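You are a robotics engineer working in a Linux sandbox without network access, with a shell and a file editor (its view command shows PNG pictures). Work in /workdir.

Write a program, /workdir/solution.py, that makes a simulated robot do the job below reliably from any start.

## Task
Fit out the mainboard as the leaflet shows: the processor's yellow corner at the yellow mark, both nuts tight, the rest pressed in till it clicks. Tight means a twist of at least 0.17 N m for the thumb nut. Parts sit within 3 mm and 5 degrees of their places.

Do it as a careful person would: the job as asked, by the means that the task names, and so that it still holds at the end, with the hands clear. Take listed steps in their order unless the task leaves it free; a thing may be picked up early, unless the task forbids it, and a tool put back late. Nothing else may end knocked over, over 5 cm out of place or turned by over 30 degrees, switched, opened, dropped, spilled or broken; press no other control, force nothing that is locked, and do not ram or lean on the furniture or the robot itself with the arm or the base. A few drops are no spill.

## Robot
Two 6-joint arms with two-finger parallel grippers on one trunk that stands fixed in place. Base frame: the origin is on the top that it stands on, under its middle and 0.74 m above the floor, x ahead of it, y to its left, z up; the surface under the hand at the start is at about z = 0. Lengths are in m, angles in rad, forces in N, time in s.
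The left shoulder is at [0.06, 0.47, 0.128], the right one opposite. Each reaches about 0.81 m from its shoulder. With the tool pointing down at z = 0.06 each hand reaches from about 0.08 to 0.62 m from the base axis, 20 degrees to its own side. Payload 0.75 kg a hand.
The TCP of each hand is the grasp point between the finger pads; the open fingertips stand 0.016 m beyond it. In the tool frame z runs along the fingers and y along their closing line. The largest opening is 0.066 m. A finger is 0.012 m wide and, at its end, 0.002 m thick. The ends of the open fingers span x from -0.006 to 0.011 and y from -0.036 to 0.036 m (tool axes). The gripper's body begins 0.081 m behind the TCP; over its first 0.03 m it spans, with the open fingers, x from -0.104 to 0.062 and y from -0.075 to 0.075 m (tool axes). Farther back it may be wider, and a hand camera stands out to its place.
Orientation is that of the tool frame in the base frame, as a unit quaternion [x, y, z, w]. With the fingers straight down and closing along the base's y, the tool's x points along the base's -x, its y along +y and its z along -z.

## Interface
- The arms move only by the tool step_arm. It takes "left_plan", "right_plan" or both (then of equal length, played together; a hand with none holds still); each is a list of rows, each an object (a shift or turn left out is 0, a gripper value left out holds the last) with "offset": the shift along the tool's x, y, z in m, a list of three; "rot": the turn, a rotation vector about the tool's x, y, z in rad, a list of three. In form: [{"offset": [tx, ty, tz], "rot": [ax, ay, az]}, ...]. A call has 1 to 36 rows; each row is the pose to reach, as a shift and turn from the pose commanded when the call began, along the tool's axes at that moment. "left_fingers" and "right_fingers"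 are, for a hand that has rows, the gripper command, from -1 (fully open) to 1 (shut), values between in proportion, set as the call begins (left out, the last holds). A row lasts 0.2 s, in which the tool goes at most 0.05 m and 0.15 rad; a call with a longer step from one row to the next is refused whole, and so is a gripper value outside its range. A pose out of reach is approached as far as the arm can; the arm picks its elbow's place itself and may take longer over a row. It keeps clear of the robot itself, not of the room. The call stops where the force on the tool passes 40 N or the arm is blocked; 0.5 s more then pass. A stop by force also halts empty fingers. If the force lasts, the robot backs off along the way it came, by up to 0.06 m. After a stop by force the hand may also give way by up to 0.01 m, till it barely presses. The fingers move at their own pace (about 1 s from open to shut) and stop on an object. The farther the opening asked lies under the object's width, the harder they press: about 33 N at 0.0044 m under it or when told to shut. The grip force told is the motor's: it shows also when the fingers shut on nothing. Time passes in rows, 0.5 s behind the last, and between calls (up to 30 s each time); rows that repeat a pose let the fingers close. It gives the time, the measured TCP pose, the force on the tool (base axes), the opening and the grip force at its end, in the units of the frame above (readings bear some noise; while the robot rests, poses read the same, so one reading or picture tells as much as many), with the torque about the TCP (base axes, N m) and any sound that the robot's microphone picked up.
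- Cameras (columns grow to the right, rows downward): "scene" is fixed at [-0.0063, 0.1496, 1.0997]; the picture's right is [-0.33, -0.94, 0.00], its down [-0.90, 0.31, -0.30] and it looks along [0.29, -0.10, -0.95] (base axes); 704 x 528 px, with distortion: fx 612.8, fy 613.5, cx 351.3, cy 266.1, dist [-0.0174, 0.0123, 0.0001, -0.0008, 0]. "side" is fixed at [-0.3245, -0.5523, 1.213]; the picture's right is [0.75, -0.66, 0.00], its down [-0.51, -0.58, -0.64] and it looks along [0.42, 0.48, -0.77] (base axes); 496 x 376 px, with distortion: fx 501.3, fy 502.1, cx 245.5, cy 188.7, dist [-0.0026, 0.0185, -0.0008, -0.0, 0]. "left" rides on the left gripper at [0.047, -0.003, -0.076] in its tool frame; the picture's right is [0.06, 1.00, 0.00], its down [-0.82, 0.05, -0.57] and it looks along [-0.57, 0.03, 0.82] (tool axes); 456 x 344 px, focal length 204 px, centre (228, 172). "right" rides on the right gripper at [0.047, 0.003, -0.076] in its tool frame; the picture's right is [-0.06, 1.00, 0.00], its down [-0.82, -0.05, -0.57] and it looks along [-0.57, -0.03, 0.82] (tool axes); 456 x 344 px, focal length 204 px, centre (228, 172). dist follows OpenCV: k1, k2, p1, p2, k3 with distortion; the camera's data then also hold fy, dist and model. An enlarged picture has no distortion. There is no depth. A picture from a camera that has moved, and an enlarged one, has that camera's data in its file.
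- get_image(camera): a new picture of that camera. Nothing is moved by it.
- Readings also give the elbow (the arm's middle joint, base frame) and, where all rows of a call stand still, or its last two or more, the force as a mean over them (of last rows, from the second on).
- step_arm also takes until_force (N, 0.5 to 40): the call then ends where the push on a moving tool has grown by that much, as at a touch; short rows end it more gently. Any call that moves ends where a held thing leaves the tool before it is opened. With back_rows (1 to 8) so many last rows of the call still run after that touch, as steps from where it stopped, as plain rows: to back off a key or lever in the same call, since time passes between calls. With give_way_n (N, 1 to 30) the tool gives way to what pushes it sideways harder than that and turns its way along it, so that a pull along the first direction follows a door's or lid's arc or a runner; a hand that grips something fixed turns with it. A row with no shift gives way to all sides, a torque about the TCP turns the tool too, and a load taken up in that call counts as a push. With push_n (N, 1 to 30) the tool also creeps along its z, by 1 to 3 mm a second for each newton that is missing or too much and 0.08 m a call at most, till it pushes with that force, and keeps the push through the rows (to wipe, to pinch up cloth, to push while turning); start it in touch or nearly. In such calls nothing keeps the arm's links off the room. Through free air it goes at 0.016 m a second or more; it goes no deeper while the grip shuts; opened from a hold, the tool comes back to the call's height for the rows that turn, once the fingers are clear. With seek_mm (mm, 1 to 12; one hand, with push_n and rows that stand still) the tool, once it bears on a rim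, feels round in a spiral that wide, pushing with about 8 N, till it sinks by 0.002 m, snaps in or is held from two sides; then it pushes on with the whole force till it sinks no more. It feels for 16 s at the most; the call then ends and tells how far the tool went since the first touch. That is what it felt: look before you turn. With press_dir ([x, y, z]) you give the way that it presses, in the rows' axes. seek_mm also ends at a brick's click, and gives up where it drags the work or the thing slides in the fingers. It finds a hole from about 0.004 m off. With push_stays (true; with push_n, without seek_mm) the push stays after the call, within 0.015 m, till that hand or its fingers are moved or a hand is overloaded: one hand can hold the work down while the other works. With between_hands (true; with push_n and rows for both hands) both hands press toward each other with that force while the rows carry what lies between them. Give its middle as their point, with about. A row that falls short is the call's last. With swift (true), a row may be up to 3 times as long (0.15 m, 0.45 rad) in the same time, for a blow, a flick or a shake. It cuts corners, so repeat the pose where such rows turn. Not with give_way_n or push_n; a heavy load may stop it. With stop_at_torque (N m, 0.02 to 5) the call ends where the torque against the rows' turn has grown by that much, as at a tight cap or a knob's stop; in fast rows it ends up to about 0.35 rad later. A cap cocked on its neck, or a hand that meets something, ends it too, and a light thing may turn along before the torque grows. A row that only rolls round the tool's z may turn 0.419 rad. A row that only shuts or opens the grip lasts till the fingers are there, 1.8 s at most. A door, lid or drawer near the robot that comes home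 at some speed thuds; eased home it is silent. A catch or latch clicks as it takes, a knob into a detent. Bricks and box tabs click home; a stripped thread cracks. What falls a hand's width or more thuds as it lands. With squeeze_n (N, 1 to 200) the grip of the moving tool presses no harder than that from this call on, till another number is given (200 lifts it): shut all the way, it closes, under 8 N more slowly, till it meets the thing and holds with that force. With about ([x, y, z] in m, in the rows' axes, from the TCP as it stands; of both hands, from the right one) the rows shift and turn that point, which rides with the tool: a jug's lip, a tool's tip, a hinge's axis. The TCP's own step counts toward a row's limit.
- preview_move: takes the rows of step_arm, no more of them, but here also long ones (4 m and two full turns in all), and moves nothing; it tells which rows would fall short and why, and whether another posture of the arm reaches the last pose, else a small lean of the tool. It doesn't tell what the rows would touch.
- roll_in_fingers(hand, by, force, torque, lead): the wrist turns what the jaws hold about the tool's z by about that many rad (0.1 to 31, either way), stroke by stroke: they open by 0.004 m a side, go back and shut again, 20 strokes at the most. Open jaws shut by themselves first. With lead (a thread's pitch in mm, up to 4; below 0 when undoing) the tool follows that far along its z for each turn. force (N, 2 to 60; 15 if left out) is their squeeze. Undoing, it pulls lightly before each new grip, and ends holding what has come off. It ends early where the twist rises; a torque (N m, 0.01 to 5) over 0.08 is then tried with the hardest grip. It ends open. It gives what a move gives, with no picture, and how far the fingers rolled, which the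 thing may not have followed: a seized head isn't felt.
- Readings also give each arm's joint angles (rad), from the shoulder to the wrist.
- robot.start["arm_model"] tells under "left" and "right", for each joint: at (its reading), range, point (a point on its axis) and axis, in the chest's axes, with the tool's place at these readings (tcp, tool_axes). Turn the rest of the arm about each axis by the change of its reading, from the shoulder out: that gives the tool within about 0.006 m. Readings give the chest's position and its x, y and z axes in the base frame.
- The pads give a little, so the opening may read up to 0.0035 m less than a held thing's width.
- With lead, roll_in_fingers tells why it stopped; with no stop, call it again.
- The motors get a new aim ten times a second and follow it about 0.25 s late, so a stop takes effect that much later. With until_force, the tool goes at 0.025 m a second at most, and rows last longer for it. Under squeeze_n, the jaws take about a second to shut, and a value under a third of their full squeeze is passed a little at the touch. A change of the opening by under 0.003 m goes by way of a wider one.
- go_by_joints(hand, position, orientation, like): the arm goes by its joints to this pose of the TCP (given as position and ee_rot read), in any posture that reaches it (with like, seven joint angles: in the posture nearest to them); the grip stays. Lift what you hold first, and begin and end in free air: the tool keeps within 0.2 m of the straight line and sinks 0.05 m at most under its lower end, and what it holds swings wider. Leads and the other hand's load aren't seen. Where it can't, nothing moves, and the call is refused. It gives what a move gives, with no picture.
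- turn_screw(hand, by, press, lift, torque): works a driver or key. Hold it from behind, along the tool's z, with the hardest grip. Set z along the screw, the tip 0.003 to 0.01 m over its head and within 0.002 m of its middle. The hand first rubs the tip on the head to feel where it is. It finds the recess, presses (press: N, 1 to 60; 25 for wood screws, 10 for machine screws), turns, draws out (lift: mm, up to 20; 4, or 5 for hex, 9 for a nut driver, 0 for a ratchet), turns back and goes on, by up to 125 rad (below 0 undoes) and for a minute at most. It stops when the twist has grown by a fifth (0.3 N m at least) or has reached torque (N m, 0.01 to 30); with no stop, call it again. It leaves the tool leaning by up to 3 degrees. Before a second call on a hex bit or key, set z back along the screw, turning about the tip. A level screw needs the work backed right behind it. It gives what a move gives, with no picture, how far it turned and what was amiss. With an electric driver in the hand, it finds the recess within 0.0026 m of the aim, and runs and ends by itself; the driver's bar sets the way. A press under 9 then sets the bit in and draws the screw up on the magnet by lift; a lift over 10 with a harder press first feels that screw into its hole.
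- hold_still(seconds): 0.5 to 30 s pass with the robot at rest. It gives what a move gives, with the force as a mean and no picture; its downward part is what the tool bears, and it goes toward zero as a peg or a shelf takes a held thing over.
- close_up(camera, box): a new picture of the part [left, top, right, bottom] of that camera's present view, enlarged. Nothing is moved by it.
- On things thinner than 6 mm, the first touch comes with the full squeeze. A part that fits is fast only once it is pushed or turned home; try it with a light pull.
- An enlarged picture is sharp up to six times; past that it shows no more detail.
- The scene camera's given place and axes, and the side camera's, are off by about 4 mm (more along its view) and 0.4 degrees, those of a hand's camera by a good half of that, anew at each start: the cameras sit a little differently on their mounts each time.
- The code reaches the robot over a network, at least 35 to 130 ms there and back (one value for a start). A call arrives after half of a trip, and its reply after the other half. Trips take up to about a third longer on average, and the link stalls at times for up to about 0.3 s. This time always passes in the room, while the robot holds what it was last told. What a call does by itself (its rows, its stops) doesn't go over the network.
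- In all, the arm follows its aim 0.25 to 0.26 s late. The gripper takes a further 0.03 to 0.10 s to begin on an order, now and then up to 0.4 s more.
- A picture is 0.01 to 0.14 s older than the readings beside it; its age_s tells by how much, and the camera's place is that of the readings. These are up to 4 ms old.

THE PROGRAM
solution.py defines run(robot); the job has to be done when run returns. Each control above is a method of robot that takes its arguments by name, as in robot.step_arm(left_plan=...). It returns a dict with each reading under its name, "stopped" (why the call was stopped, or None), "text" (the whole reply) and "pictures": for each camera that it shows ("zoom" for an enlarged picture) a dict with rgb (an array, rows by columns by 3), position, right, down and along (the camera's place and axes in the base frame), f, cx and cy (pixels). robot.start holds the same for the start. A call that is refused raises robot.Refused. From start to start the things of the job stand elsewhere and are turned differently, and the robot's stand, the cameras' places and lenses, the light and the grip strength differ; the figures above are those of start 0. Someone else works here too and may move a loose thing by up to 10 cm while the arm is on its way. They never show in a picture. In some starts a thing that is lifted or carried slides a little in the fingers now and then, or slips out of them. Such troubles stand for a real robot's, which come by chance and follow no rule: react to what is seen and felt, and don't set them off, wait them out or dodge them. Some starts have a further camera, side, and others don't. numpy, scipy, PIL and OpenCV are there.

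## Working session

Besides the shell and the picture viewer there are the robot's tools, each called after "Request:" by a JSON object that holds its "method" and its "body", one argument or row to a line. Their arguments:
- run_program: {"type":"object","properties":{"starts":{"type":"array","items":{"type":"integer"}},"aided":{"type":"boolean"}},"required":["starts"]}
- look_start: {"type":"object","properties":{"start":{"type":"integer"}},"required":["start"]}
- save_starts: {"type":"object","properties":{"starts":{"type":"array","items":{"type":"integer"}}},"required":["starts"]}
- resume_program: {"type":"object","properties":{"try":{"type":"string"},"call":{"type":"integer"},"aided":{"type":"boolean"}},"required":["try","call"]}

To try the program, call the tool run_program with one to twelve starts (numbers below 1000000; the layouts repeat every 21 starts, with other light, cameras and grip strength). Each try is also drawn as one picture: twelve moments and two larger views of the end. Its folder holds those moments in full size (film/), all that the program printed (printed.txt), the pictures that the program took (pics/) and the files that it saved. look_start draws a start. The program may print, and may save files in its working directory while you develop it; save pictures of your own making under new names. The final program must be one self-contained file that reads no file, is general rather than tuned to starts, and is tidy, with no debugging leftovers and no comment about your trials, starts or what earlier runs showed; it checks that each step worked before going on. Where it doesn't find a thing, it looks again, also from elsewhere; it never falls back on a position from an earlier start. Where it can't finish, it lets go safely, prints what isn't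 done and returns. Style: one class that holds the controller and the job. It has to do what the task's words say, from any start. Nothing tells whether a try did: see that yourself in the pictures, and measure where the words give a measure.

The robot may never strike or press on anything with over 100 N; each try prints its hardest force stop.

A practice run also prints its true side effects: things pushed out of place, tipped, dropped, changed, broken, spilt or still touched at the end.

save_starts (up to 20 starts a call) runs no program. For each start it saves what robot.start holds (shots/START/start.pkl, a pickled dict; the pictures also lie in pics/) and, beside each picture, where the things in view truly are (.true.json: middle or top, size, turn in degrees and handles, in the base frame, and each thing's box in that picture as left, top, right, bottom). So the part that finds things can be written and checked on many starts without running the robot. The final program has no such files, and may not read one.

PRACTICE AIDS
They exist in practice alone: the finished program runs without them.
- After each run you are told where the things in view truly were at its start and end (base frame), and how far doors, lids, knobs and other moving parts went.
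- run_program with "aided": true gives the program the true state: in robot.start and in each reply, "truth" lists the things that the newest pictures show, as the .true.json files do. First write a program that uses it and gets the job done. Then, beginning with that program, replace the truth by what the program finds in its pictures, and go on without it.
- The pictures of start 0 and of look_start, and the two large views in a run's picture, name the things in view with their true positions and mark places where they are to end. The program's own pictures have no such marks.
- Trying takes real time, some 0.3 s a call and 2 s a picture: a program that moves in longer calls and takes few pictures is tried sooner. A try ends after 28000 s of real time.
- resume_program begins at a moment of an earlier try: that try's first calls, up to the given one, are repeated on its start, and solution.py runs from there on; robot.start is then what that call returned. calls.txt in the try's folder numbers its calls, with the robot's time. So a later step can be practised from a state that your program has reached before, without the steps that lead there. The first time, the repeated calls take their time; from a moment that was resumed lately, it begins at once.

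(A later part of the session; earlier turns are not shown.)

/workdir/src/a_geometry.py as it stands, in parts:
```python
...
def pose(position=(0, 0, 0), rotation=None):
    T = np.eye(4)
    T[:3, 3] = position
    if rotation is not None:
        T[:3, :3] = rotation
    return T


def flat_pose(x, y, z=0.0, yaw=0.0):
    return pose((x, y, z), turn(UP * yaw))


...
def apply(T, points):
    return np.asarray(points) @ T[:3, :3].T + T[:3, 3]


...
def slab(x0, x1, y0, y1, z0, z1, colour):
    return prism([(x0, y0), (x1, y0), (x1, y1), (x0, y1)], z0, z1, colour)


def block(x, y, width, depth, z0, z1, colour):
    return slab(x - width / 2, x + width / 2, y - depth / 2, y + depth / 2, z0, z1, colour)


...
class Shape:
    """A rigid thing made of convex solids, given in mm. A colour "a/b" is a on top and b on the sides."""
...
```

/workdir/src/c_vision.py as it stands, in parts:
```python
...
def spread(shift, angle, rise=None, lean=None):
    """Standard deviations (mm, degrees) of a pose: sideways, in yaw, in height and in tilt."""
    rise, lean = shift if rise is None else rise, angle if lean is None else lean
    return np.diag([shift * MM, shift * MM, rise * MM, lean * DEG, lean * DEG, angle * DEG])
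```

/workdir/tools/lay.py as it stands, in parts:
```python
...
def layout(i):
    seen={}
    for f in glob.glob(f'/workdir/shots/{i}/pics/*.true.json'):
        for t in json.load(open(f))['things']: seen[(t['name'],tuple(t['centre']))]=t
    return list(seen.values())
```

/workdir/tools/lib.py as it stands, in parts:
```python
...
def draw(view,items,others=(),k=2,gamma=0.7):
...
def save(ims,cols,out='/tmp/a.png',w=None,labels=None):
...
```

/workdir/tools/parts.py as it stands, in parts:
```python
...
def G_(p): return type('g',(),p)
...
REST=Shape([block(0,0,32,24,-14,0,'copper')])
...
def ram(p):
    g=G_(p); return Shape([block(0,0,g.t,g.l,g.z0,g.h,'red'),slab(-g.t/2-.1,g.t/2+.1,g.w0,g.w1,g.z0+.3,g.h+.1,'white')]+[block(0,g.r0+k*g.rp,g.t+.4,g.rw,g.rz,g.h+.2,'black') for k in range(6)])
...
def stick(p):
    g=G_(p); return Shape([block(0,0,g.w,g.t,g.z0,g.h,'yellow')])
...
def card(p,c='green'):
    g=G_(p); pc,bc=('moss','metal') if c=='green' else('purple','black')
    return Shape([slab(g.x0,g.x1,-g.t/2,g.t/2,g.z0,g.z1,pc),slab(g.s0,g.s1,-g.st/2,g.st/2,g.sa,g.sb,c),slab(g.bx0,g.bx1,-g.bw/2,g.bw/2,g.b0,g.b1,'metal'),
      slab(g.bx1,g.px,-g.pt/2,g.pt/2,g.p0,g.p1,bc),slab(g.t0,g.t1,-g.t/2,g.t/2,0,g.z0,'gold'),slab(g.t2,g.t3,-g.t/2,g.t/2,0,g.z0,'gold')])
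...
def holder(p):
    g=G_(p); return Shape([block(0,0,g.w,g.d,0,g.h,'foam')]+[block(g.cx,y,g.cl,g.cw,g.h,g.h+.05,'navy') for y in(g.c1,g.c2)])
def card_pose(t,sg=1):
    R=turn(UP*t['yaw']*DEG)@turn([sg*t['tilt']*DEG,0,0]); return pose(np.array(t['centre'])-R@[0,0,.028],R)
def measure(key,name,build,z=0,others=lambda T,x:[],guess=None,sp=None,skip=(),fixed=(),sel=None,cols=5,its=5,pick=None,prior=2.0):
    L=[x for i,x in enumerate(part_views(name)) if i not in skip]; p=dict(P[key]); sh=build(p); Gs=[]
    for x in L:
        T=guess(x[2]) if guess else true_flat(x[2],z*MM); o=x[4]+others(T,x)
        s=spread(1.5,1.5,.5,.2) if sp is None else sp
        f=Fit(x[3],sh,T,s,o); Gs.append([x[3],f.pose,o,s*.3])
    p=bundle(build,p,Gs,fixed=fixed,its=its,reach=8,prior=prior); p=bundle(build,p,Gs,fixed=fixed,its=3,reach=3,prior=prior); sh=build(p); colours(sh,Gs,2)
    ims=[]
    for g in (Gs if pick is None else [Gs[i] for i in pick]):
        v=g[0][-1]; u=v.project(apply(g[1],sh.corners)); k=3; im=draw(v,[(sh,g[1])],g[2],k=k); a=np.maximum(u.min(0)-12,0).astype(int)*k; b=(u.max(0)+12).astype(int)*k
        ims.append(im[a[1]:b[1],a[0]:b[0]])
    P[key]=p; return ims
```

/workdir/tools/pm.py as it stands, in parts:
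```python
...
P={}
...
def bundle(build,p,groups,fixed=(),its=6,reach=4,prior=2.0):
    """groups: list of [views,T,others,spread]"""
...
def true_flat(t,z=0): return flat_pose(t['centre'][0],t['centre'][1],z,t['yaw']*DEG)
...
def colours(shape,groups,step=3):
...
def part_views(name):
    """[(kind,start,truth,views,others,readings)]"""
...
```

View /tmp/a.png

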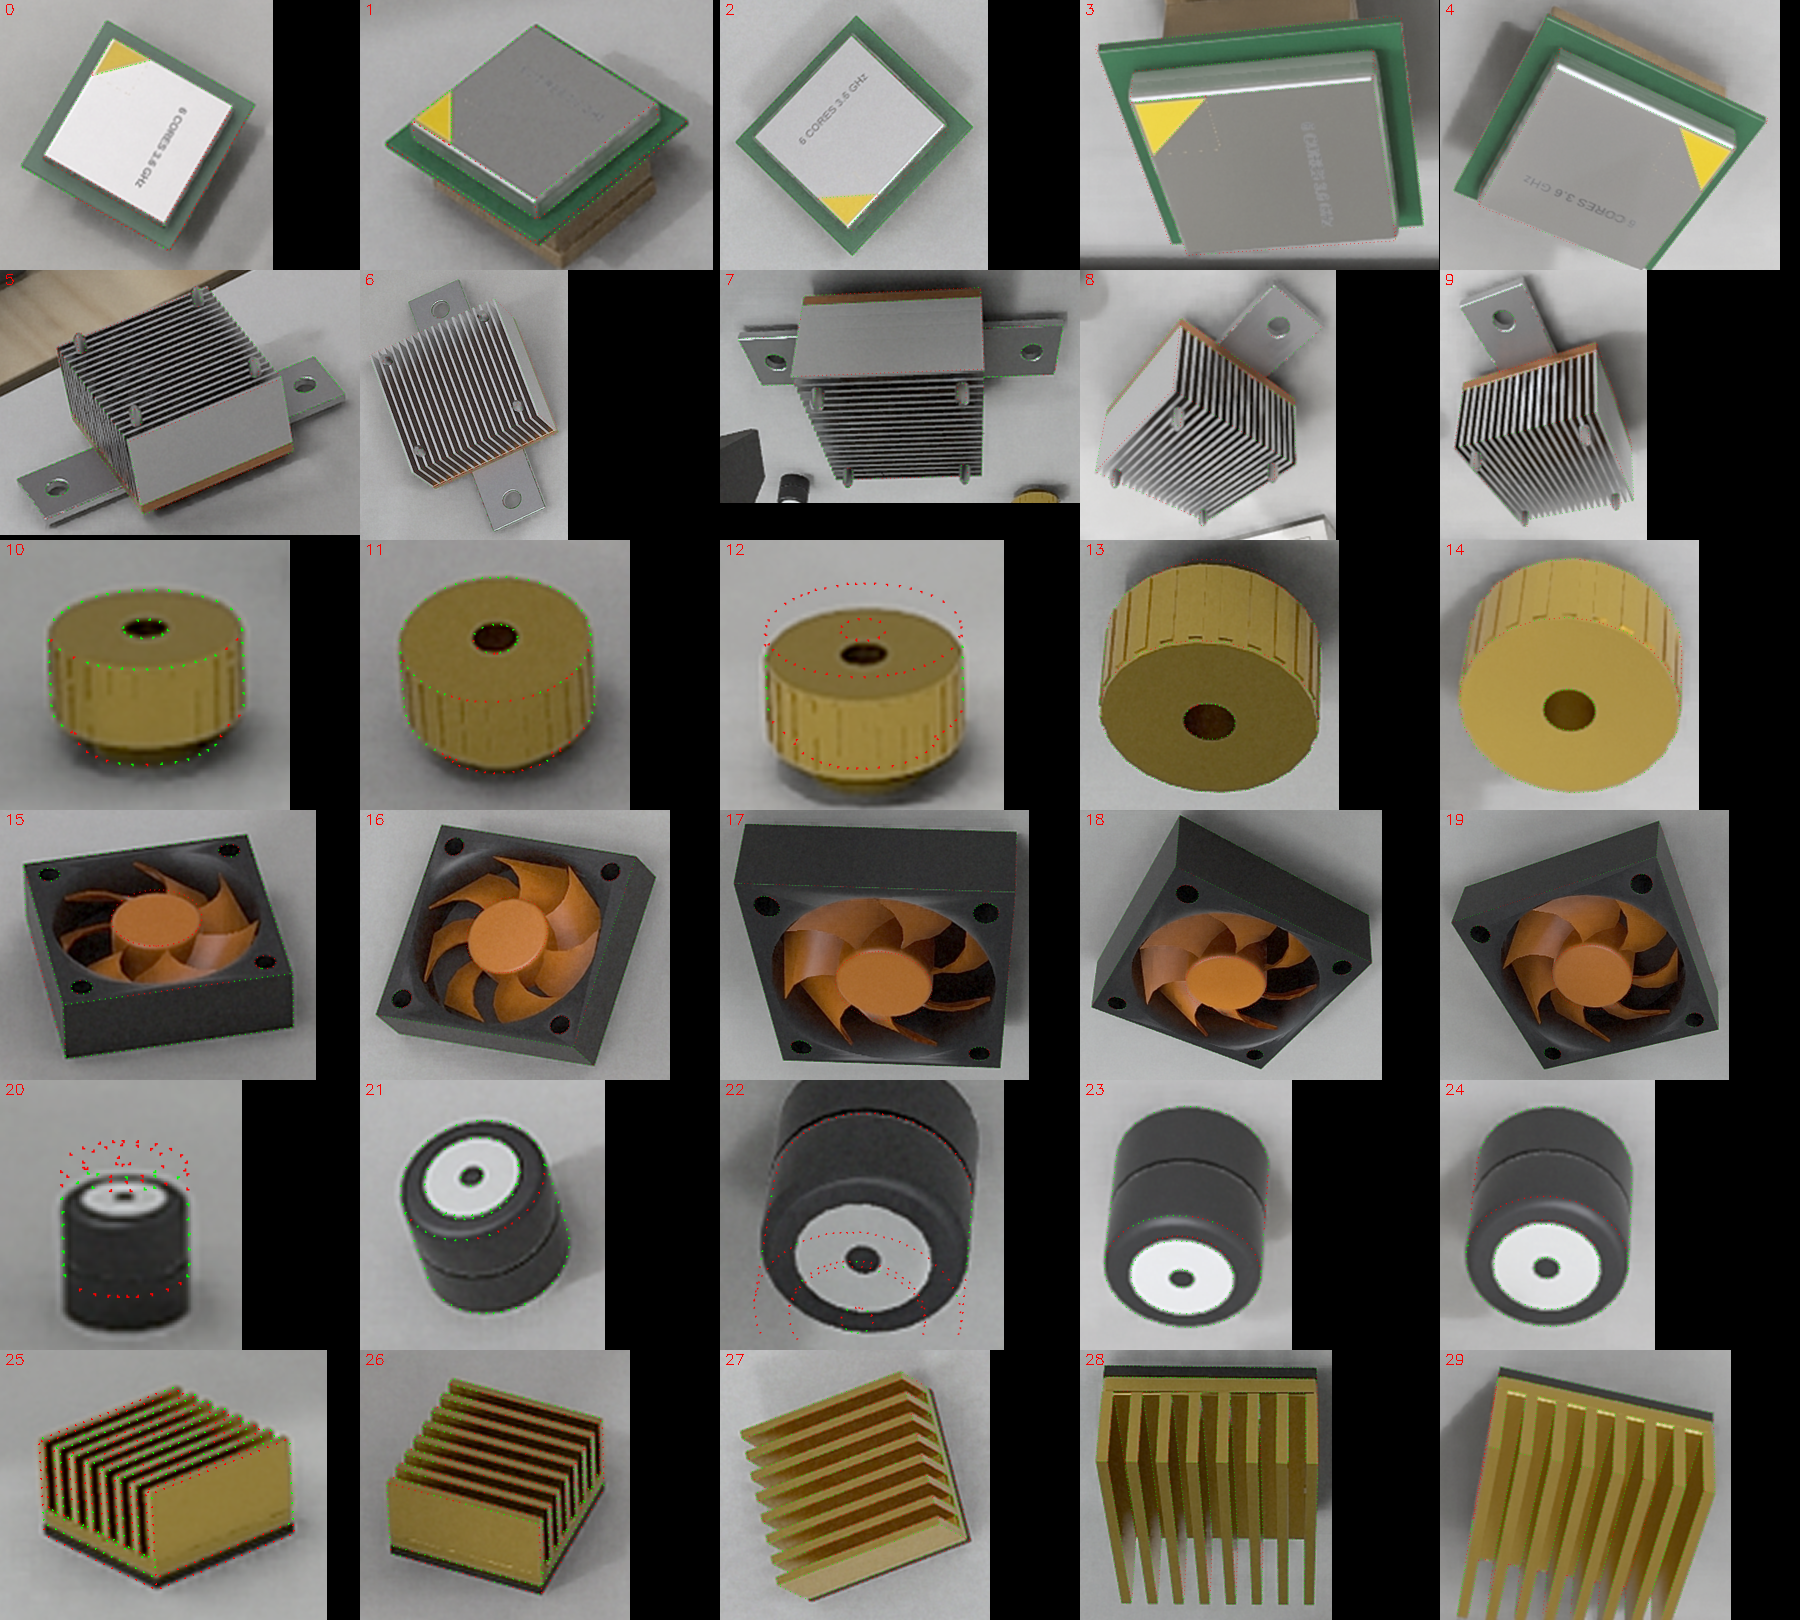

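```bash
cd /workdir/tools; python3 - <<'E'
s=open('parts.py').read()
s=s.replace("""sh=build(p); Gs=[]
    for x in L:""","""sh=build(p); Gs=[]; M={}
    for x in L:
        k=(x[0],x[1],tuple(x[2]['centre']))
        if k in M: M[k][3].extend(x[3])
        else: M[k]=[*x[:3],list(x[3]),[],None]
    L=list(M.values())
    for x in L:""").replace("s=spread(1.5,1.5,.5,.2) if sp is None else sp","s=spread(3,1.5,.3,.2) if sp is None else sp(x)").replace("for i in pick]","for i in pick if i<len(Gs)]")
open('parts.py','w').write(s)
E
cat > /tmp/p2.py <<'E'
import sys; sys.path.insert(0,'/workdir/tools')
from parts import *
if sys.argv[1]=='a':
  ims=measure('cpu','processor',cpu,14,lambda T,x:[(REST,T)],pick=[10])
  P['cooler'].update(z0=3,z1=7,z2=34,e0=.5,e1=3,ew=22)
  ims+=measure('cooler','processor cooler',cooler,0,skip=(1,),pick=[-1,-2])
  ims+=measure('nut','thumb nut',nut,0,pick=[-1])
  ims+=measure('beeper','beeper',beeper,0,pick=[-1])
  save(ims,3,w=600,out='/tmp/b.png')
else:
  HO=holder(P['holder'])
  ho=lambda T,x:[(Shape([block(0,0,300,300,-20,0,'foam')]),flat_pose(*T[:2,3],.016))]
  ims=measure('ram','memory module',ram,10,ho,pick=[2,6,-1,-2])
  ims+=measure('stick','boot stick',stick,5,ho,pick=[1,3,-1,-2])
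  for c,n in(('green','network card'),('purple','sound card')):
    def guess(t):
        return card_pose(t,-1)
    ims+=measure('card',n,lambda p:card(p,c),guess=guess,others=lambda T,x:ho(T,x) if x[2]['tilt']==0 else [],skip=(4,5),pick=[0,1,2,3,-1,-2])
  save(ims,5,w=360)
E
export OMP_NUM_THREADS=1; python3 /tmp/p2.py a > /tmp/o.txt & python3 /tmp/p2.py b; wait; cat /tmp/o.txt
```

```text
scores [0.36 0.49 0.51 0.46 0.45 0.45 0.63 0.66 0.71 0.78 0.4  0.42 0.75 0.73 0.5  0.58 0.8  0.8  0.55 0.59 0.56 0.53 0.38 0.34]
t=6.63, l=132.17, z0=5.22?, h=31.80, w0=-61.05, w1=-46.96, r0=20.17, rp=7.00, rw=2.15, rz=23.98?
scores [0.36 0.49 0.5  0.45 0.44 0.45 0.63 0.67 0.72 0.77 0.4  0.42 0.74 0.73 0.49 0.58 0.8  0.8  0.55 0.59 0.56 0.54 0.41 0.41]
t=6.65, l=132.20, z0=5.22?, h=31.53, w0=-61.09, w1=-46.99, r0=20.15, rp=7.01, rw=2.15, rz=23.68?
white   [144. 141. 139.] n 28 stray 0.52 misfit [0.03 0.34]
black   [53. 35. 34.] n 28 stray 0.36 misfit [25.59 40.96]
red     [72. 12. 10.] n 28 stray 0.52 misfit [0.   0.02]
scores [0.54 0.64 0.51 0.91 0.74 0.13 0.82 0.69 0.69 0.56 0.13 0.13]
w=16.84, t=6.97, z0=11.13?, h=45.83?
scores [0.52 0.65 0.52 0.9  0.74 0.13 0.85 0.68 0.67 0.62 0.14 0.15]
w=16.90, t=6.88, z0=10.88?, h=45.82?
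yellow  [244. 200.  23.] n 5 stray 0.50 misfit [0.06 0.31]
scores [0.3  0.27 0.55 0.55 0.33 0.25 0.39 0.21 0.3 ]
t=1.32, x0=-45.01?, x1=46.42?, z0=5.65, z1=49.87, s0=-26.79?, s1=44.02?, sa=7.94, sb=49.33, st=8.37, bx0=-46.01?, bx1=-44.99?, bw=17.42?, b0=6.92?, b1=55.77?, p0=19.71?, p1=35.47, px=-29.23?, pt=11.70?, t0=-39.47?, t1=-10.08?, t2=-8.08?, t3=42.31?
scores [0.31 0.28 0.56 0.67 0.33 0.21 0.4  0.21 0.31]
t=1.42, x0=-45.15?, x1=46.50?, z0=5.58, z1=49.85, s0=-26.98?, s1=43.98?, sa=7.80, sb=49.28, st=8.32, bx0=-46.01?, bx1=-44.91?, bw=17.07?, b0=6.76?, b1=55.65?, p0=19.63?, p1=35.44, px=-29.19?, pt=11.58?, t0=-39.72?, t1=-10.14?, t2=-8.15?, t3=42.25?
metal   [137. 138. 138.] n 7 stray 0.43 misfit [0.05 9.7 ]
gold    [143. 142. 138.] n 7 stray 0.48 misfit [6.19 8.16]
green   [28. 87. 41.] n 7 stray 0.33 misfit [0.   0.01]
moss    [34. 88. 51.] n 7 stray 0.18 misfit [0.03 0.21]
scores [0.26 0.24 0.23 0.18 0.31 0.31 0.79 0.57 0.36 0.21]
t=1.20, x0=-45.11?, x1=46.41?, z0=5.43, z1=49.31, s0=-27.05?, s1=44.24?, sa=7.58, sb=48.89, st=8.02, bx0=-46.25?, bx1=-44.99?, bw=16.36, b0=6.21?, b1=55.44?, p0=19.81?, p1=35.26, px=-29.08?, pt=12.20?, t0=-39.87?, t1=-10.22?, t2=-8.31?, t3=42.30?
scores [0.25 0.25 0.24 0.18 0.32 0.29 0.83 0.55 0.35 0.2 ]
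t=1.30, x0=-44.97?, x1=46.43?, z0=5.39, z1=49.22, s0=-27.08?, s1=44.15?, sa=7.82, sb=48.96, st=8.09, bx0=-46.32?, bx1=-44.97?, bw=16.32, b0=6.39?, b1=55.42?, p0=19.66?, p1=35.28, px=-29.10?, pt=12.02?, t0=-39.62?, t1=-10.08?, t2=-8.23?, t3=42.21?
metal   [152. 153. 157.] n 9 stray 0.39 misfit [ 0.05 11.25]
black   [50. 50. 53.] n 8 stray 0.34 misfit [0.03 0.12]
gold    [143. 139. 141.] n 7 stray 0.35 misfit [ 6.3  12.06]
purple  [101.  55. 151.] n 9 stray 0.40 misfit [0.12 0.16]
scores [0.54 0.89 0.49 0.65 0.68 0.8  0.71 0.88 0.78 0.85 0.42]
w=37.15, t=1.28, l=29.80, h=6.14, a=14.86, b=9.52
scores [0.55 0.88 0.5  0.74 0.7  0.8  0.72 0.88 0.78 0.85 0.4 ]
w=37.23, t=1.23, l=29.82, h=6.13, a=14.90, b=9.58
metal   [137. 134. 132.] n 12 stray 0.33 misfit [0.02 0.25]
yellow  [250. 206.  63.] n 12 stray 0.05 misfit [0.01 0.06]
moss    [46. 81. 57.] n 12 stray 0.23 misfit [0.02 0.82]
scores [0.71 0.45 0.7  0.5  0.74 0.65 0.74 0.61 0.74 0.74 0.7 ]
w=51.91, d=51.58, z0=2.50, z1=6.56, z2=33.27, ew=21.80, el=103.74, e0=2.40?, e1=2.47, hy=43.05?, hr=3.35?, pp=19.92, pr=1.12, ph=39.93?
scores [0.7  0.47 0.71 0.54 0.76 0.67 0.72 0.63 0.72 0.72 0.71]
w=52.00, d=51.71, z0=2.59, z1=6.62, z2=33.25, ew=21.67, el=103.77, e0=2.47?, e1=2.41, hy=43.12, hr=3.59, pp=19.92, pr=1.19, ph=39.70?
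metal   [114. 113. 115.] n 13 stray 0.20 misfit [0.02 0.59]
copper  [122.  82.  52.] n 13 stray 0.17 misfit [0.   0.03]
scores [0.75 0.77 0.85 0.84 0.65 0.62 0.72 0.68 0.82 0.78 0.78 0.74 0.76 0.76 0.84 0.81 0.88 0.86 0.83 0.82 0.39 0.43 0.35 0.39]
r=12.02, z0=4.76, z1=15.11, br=8.86, hr=2.82
scores [0.76 0.78 0.85 0.85 0.65 0.63 0.72 0.67 0.84 0.79 0.84 0.72 0.76 0.77 0.84 0.8  0.89 0.86 0.83 0.85 0.39 0.44 0.36 0.4 ]
r=12.05, z0=4.50, z1=14.87, br=9.06, hr=2.82
gold    [135. 107.  39.] n 28 stray 0.19 misfit [0.01 0.03]
bore    [48. 28.  1.] n 28 stray 0.61 misfit [0.34 1.35]
scores [0.94 0.92 0.94 0.96 0.93 0.96 0.97 0.91 0.93 0.95 0.9  0.46]
r=6.76, h=12.54, wr=4.41, wh=13.07, hr=1.07
scores [0.94 0.94 0.94 0.96 0.93 0.96 0.97 0.91 0.93 0.95 0.9  0.46]
r=6.77, h=12.51, wr=4.41, wh=13.06, hr=1.08
white   [231. 233. 235.] n 13 stray 0.09 misfit [0.02 0.04]
black   [44. 44. 44.] n 13 stray 0.23 misfit [0.02 0.17]
```

View /tmp/a.png

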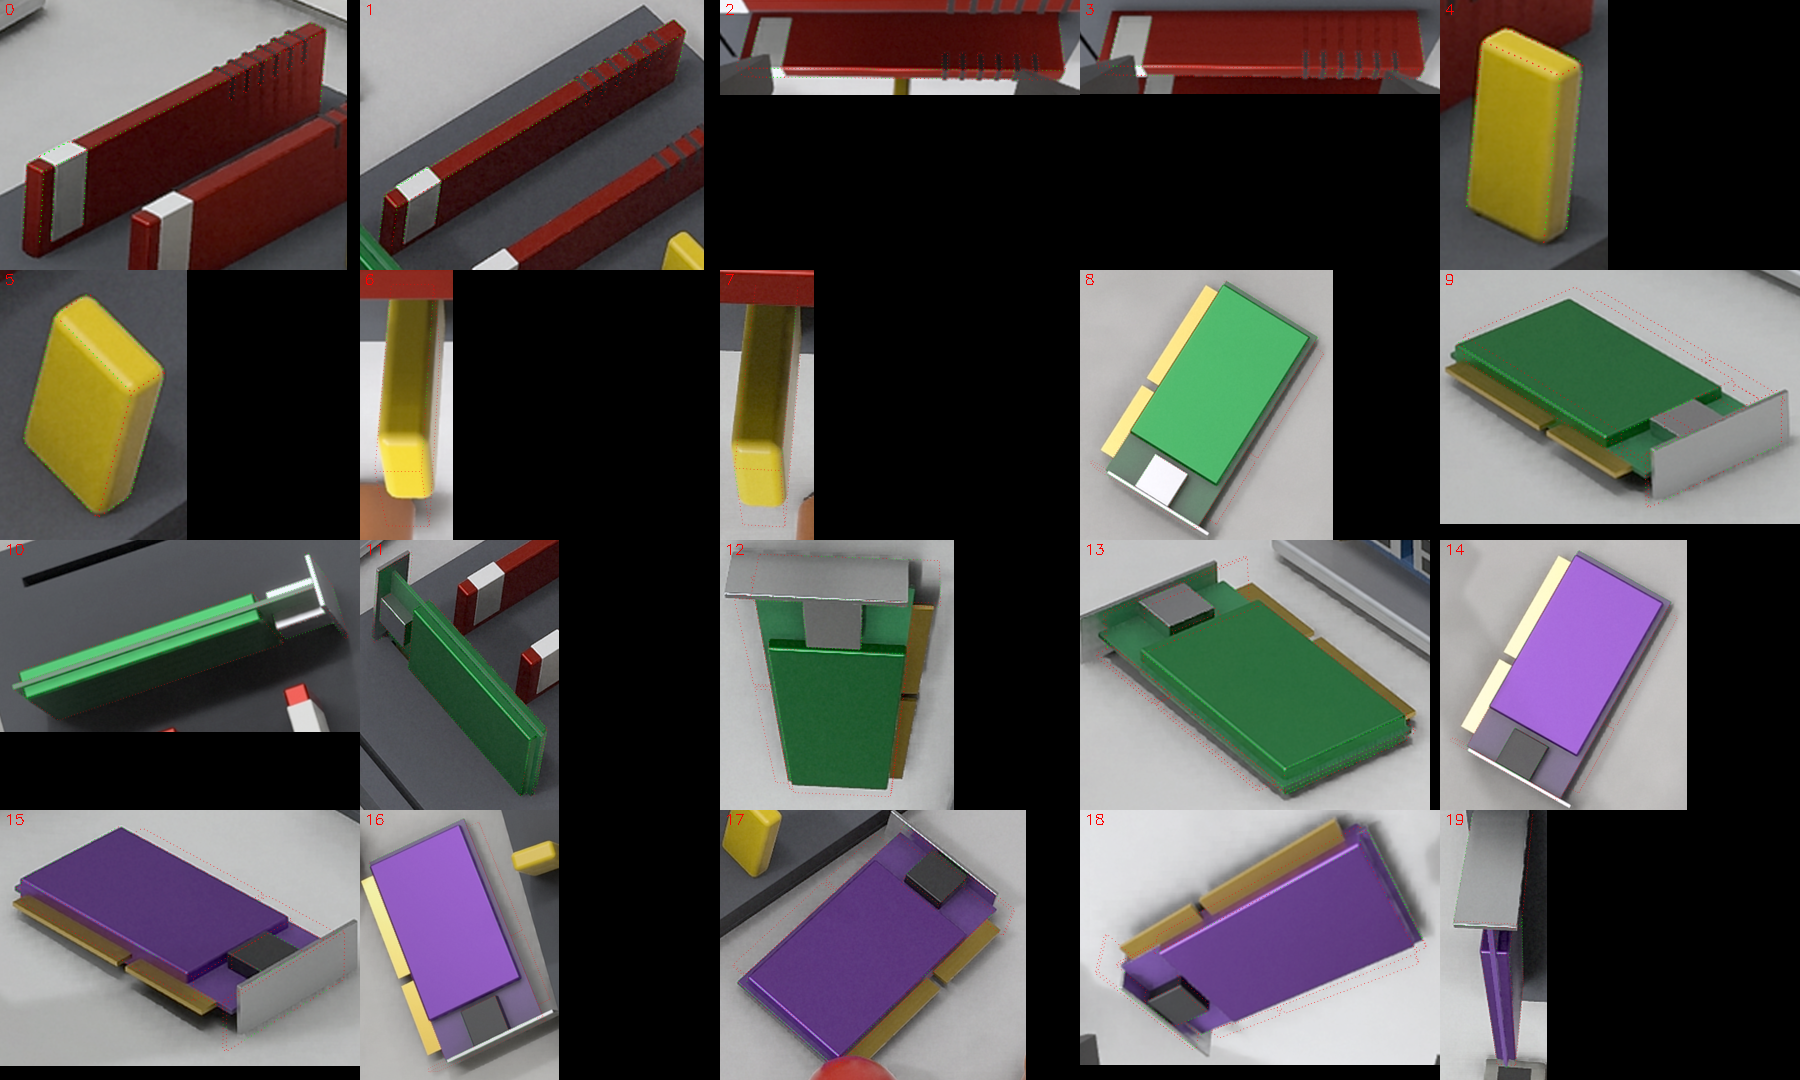

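```bash
cd /workdir/tools; cat > /tmp/p2.py <<'E'
import sys; sys.path.insert(0,'/workdir/tools')
from parts import *
ho=lambda T,x:[(Shape([block(0,0,300,300,-20,0,'foam')]),flat_pose(*T[:2,3],.016))]
if sys.argv[1]=='b':
  ims=[]
  P['card'].update(t=1.5,x0=-45,x1=46.5,z0=5.6,z1=50,s0=-27,s1=44,sa=7.8,sb=49,st=8.2,bx0=-46.2,bx1=-45,bw=17,b0=6.5,b1=55.6,p0=19.6,p1=35.4,px=-29,pt=12,t0=-39.7,t1=-10,t2=-8,t3=42)
  for c,n in(('green','network card'),('purple','sound card')):
    ims+=measure('card',n,lambda p:card(p,c),guess=card_pose,others=lambda T,x:ho(T,x) if x[2]['tilt']==0 else [],skip=(4,5),pick=[0,1,2,3,-1,-2],sp=lambda x:spread(3,1.5,1,1.5))
  save(ims,4,w=450)
else:
  import pm
  from lay import layout
  P['holder'].update(r1=-20,r2=20,ry=30,rz=10,sx=55.5,sy=30,sz=5,h2=32,z0=5.5,c1=-57,c2=-100)
  RP=dict(t=6.7,l=132.3,z0=5.2,h=32,w0=-61,w1=-47,r0=20.1,rp=7,rw=2.1,rz=24)
  def full(p):
    g=G_(p); s=holder(p).solids
    mv=lambda sh,d:[(a+d,b+d,c,e) for a,b,c,e in sh.solids]
    for x in(g.r1,g.r2): s=s+mv(ram({**RP,'h':g.h2,'z0':g.z0}),[x,g.ry,g.rz])
    return Shape(s+mv(stick(dict(w=17,t=7,z0=11,h=46)),[g.sx,g.sy,g.sz]))
  for st in (3,4,7,9):
    L=layout(st); H=[t for t in L if t['name']=='card holder'][0]; T=true_flat(H)
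    print(st,[(t['name'][:5],(apply(inv(T),t['centre'])*1e3).round(1)) for t in L if t['name'] in('memory module','boot stick') or (t['name'].endswith(' card') and t['tilt']==0)])
E
export OMP_NUM_THREADS=1; python3 /tmp/p2.py a > /tmp/o.txt & python3 /tmp/p2.py b; wait; cat /tmp/o.txt
```

```text
scores [0.51 0.63 0.48 0.67 0.73 0.69 0.93 0.65 0.87]
t=0.95, x0=-45.23?, x1=46.36?, z0=6.06, z1=50.17, s0=-27.10?, s1=44.00?, sa=6.36, sb=47.86, st=8.02, bx0=-46.28?, bx1=-45.19?, bw=16.47?, b0=8.10?, b1=56.34?, p0=20.43, p1=36.06, px=-29.36?, pt=11.70?, t0=-39.27?, t1=-8.17?, t2=-7.88?, t3=40.38?
scores [0.49 0.65 0.49 0.67 0.74 0.67 0.93 0.65 0.86]
t=1.12, x0=-45.21?, x1=46.35?, z0=6.09, z1=50.12, s0=-27.13?, s1=44.05?, sa=6.30, sb=47.83, st=8.03, bx0=-46.41?, bx1=-45.17?, bw=16.13?, b0=8.16?, b1=56.21?, p0=20.38, p1=36.10, px=-29.40?, pt=11.64?, t0=-39.29?, t1=-8.17?, t2=-7.88?, t3=40.38?
metal   [139. 140. 139.] n 7 stray 0.36 misfit [0.03 0.15]
gold    [102.  85.  36.] n 7 stray 0.46 misfit [0.06 0.24]
green   [26. 87. 41.] n 7 stray 0.34 misfit [0.   0.01]
moss    [36. 87. 55.] n 7 stray 0.19 misfit [0.01 0.19]
scores [0.34 0.61 0.52 0.69 0.87 0.73 0.89 0.61 0.4  0.55]
t=1.13, x0=-45.35?, x1=46.27?, z0=6.15, z1=50.02, s0=-27.08?, s1=44.05?, sa=6.51, sb=47.71, st=8.26, bx0=-46.70?, bx1=-45.53?, bw=16.01, b0=8.25?, b1=55.97?, p0=20.37, p1=35.82, px=-29.50?, pt=12.16?, t0=-39.39?, t1=-8.72?, t2=-8.75?, t3=40.36?
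scores [0.36 0.62 0.54 0.62 0.88 0.75 0.82 0.62 0.4  0.56]
t=1.13, x0=-45.40?, x1=46.25?, z0=6.15, z1=50.01, s0=-27.11?, s1=44.00?, sa=6.41, sb=47.63, st=8.28, bx0=-46.79?, bx1=-45.52?, bw=15.91, b0=8.20?, b1=55.87?, p0=20.33, p1=35.89, px=-29.49?, pt=12.05?, t0=-39.42?, t1=-8.50?, t2=-8.81?, t3=40.36?
metal   [119. 105. 120.] n 9 stray 0.41 misfit [0.09 2.18]
black   [49. 50. 53.] n 8 stray 0.34 misfit [0.02 0.12]
gold    [115.  88.  42.] n 7 stray 0.55 misfit [0.07 0.85]
purple  [101.  55. 151.] n 9 stray 0.40 misfit [0.12 0.16]
3 [('memor', array([-30. ,  30.1,  28. ])), ('memor', array([10. , 29.7, 28. ])), ('boot ', array([46.1, 30.4, 29. ]))]
4 [('memor', array([-30.3,  30. ,  28. ])), ('memor', array([ 9.9, 30.2, 28. ])), ('netwo', array([ -0.8, -59.4,  38. ])), ('boot ', array([45.1, 29.9, 29. ]))]
7 [('memor', array([-29.5,  30.5,  28. ])), ('memor', array([10.5, 30.2, 28. ])), ('boot ', array([46.5, 29.8, 29. ]))]
9 [('memor', array([-30. ,  30.3,  28. ])), ('memor', array([10.2, 30.1, 28. ])), ('boot ', array([45.4, 30.4, 29. ]))]
```

View /tmp/a.png

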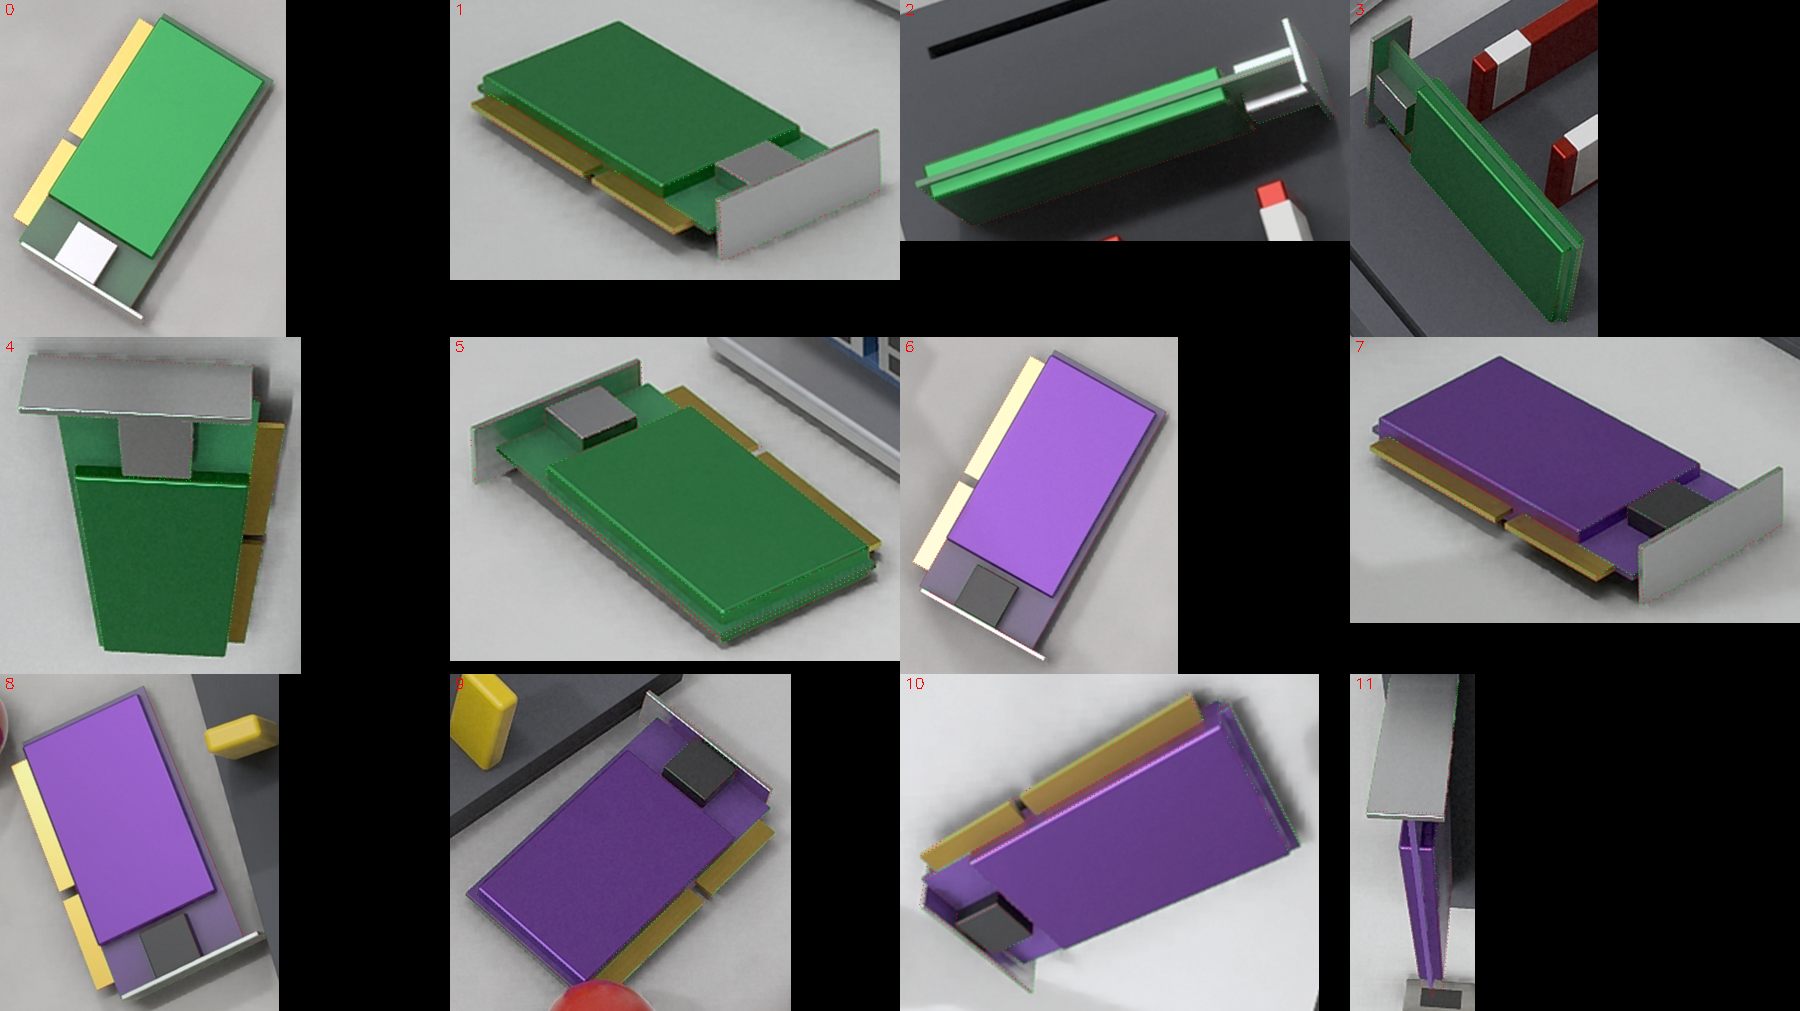

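```bash
cd /workdir/tools; cat > /tmp/p3.py <<'E'
import sys; sys.path.insert(0,'/workdir/tools')
from parts import *
p=dict(P['holder']); p.update(r1=-30,r2=10,ry=30,sx=46,sy=30,c1=-60,c2=-100,t=6.7,l=132.3,z0=6,hh=33,w0=-61,w1=-47,wz=9,r0=20.1,rp=7,rw=2.1,rz=24,sw=17.5,st=7.5,sh=46.5)
def full(p):
    g=G_(p); s=holder(p).solids
    mv=lambda so,d:[(a+d,b+d,c,e) for a,b,c,e in so]
    R=[block(0,0,g.t,g.l,g.z0,g.hh,'red'),slab(-g.t/2-.1,g.t/2+.1,g.w0,g.w1,g.wz,g.hh+.1,'white')]+[block(0,g.r0+k*g.rp,g.t+.4,g.rw,g.rz,g.hh+.2,'black') for k in range(6)]
    for x in(g.r1,g.r2): s=s+mv(R,[x,g.ry,10])
    return Shape(s+mv([block(0,0,g.sw,g.st,11,g.sh,'yellow')],[g.sx,g.sy,5]))
M={}
for n in('memory module','boot stick'):
    for x in part_views(n):
        if x[0]=='hand': k=(x[0],x[1],id(x))
        else: k=x[:2]
        if k not in M:
            from lay import layout
            t=[t for t in layout(x[1]) if t['name']=='boot stick'][0]; M[k]=[[],true_flat(t)@pose([-.046,-.03,0]),x[4],spread(1,.3,1,.3)]
        M[k][0]+=x[3]
Gs=list(M.values()); sh=full(p)
for g in Gs: g[1]=Fit(g[0],sh,g[1],spread(3,1,2,.5),g[2]).pose
p=bundle(full,p,Gs,its=5,reach=8,fixed=('z0',));p=bundle(full,p,Gs,its=3,reach=3,fixed=('z0',)); sh=full(p); colours(sh,Gs)
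save([draw(Gs[i][0][0],[(sh,Gs[i][1])],Gs[i][2],k=2) for i in(1,3,7,8,11,15)],3,w=600)
E
OMP_NUM_THREADS=1 python3 /tmp/p3.py
```

```text
scores [0.54 0.74 0.5  0.75 0.78 0.74 0.79 0.77 0.85 0.65 0.7  0.67 0.83 0.61 0.6  0.73 0.79 0.73 0.85 0.56 0.79 0.42]
w=119.82, d=223.70, h=15.32, c1=-59.99, c2=-99.93, cl=84.03, cw=3.25, cx=-0.04, r1=-30.04, r2=9.95, ry=29.97, sx=46.00, sy=30.02, t=6.67, l=132.03, hh=35.25, w0=-60.92, w1=-46.90, wz=9.33, r0=20.15, rp=6.99, rw=2.13, rz=27.21, sw=16.82, st=7.17, sh=45.75
scores [0.54 0.74 0.5  0.75 0.78 0.73 0.79 0.77 0.85 0.65 0.7  0.67 0.83 0.61 0.6  0.73 0.79 0.73 0.84 0.59 0.81 0.49]
w=119.82, d=223.68, h=15.34, c1=-59.98, c2=-99.92, cl=84.03, cw=3.26, cx=-0.05, r1=-30.05, r2=9.94, ry=29.97, sx=45.99, sy=30.02, t=6.67, l=132.01, hh=35.25, w0=-60.91, w1=-46.88, wz=9.34, r0=20.16, rp=6.99, rw=2.13, rz=27.09, sw=16.77, st=7.21, sh=45.76
white   [132. 131. 128.] n 39 stray 0.44 misfit [0.04 0.38]
black   [50. 32. 31.] n 41 stray 0.31 misfit [ 9.59 35.08]
foam    [66. 66. 72.] n 42 stray 0.08 misfit [0.01 0.04]
yellow  [160. 132.  23.] n 42 stray 0.26 misfit [0.02 0.05]
red     [57. 11.  9.] n 42 stray 0.43 misfit [0.   0.01]
navy    [23. 25. 26.] n 35 stray 0.53 misfit [ 1.38 13.5 ]
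```

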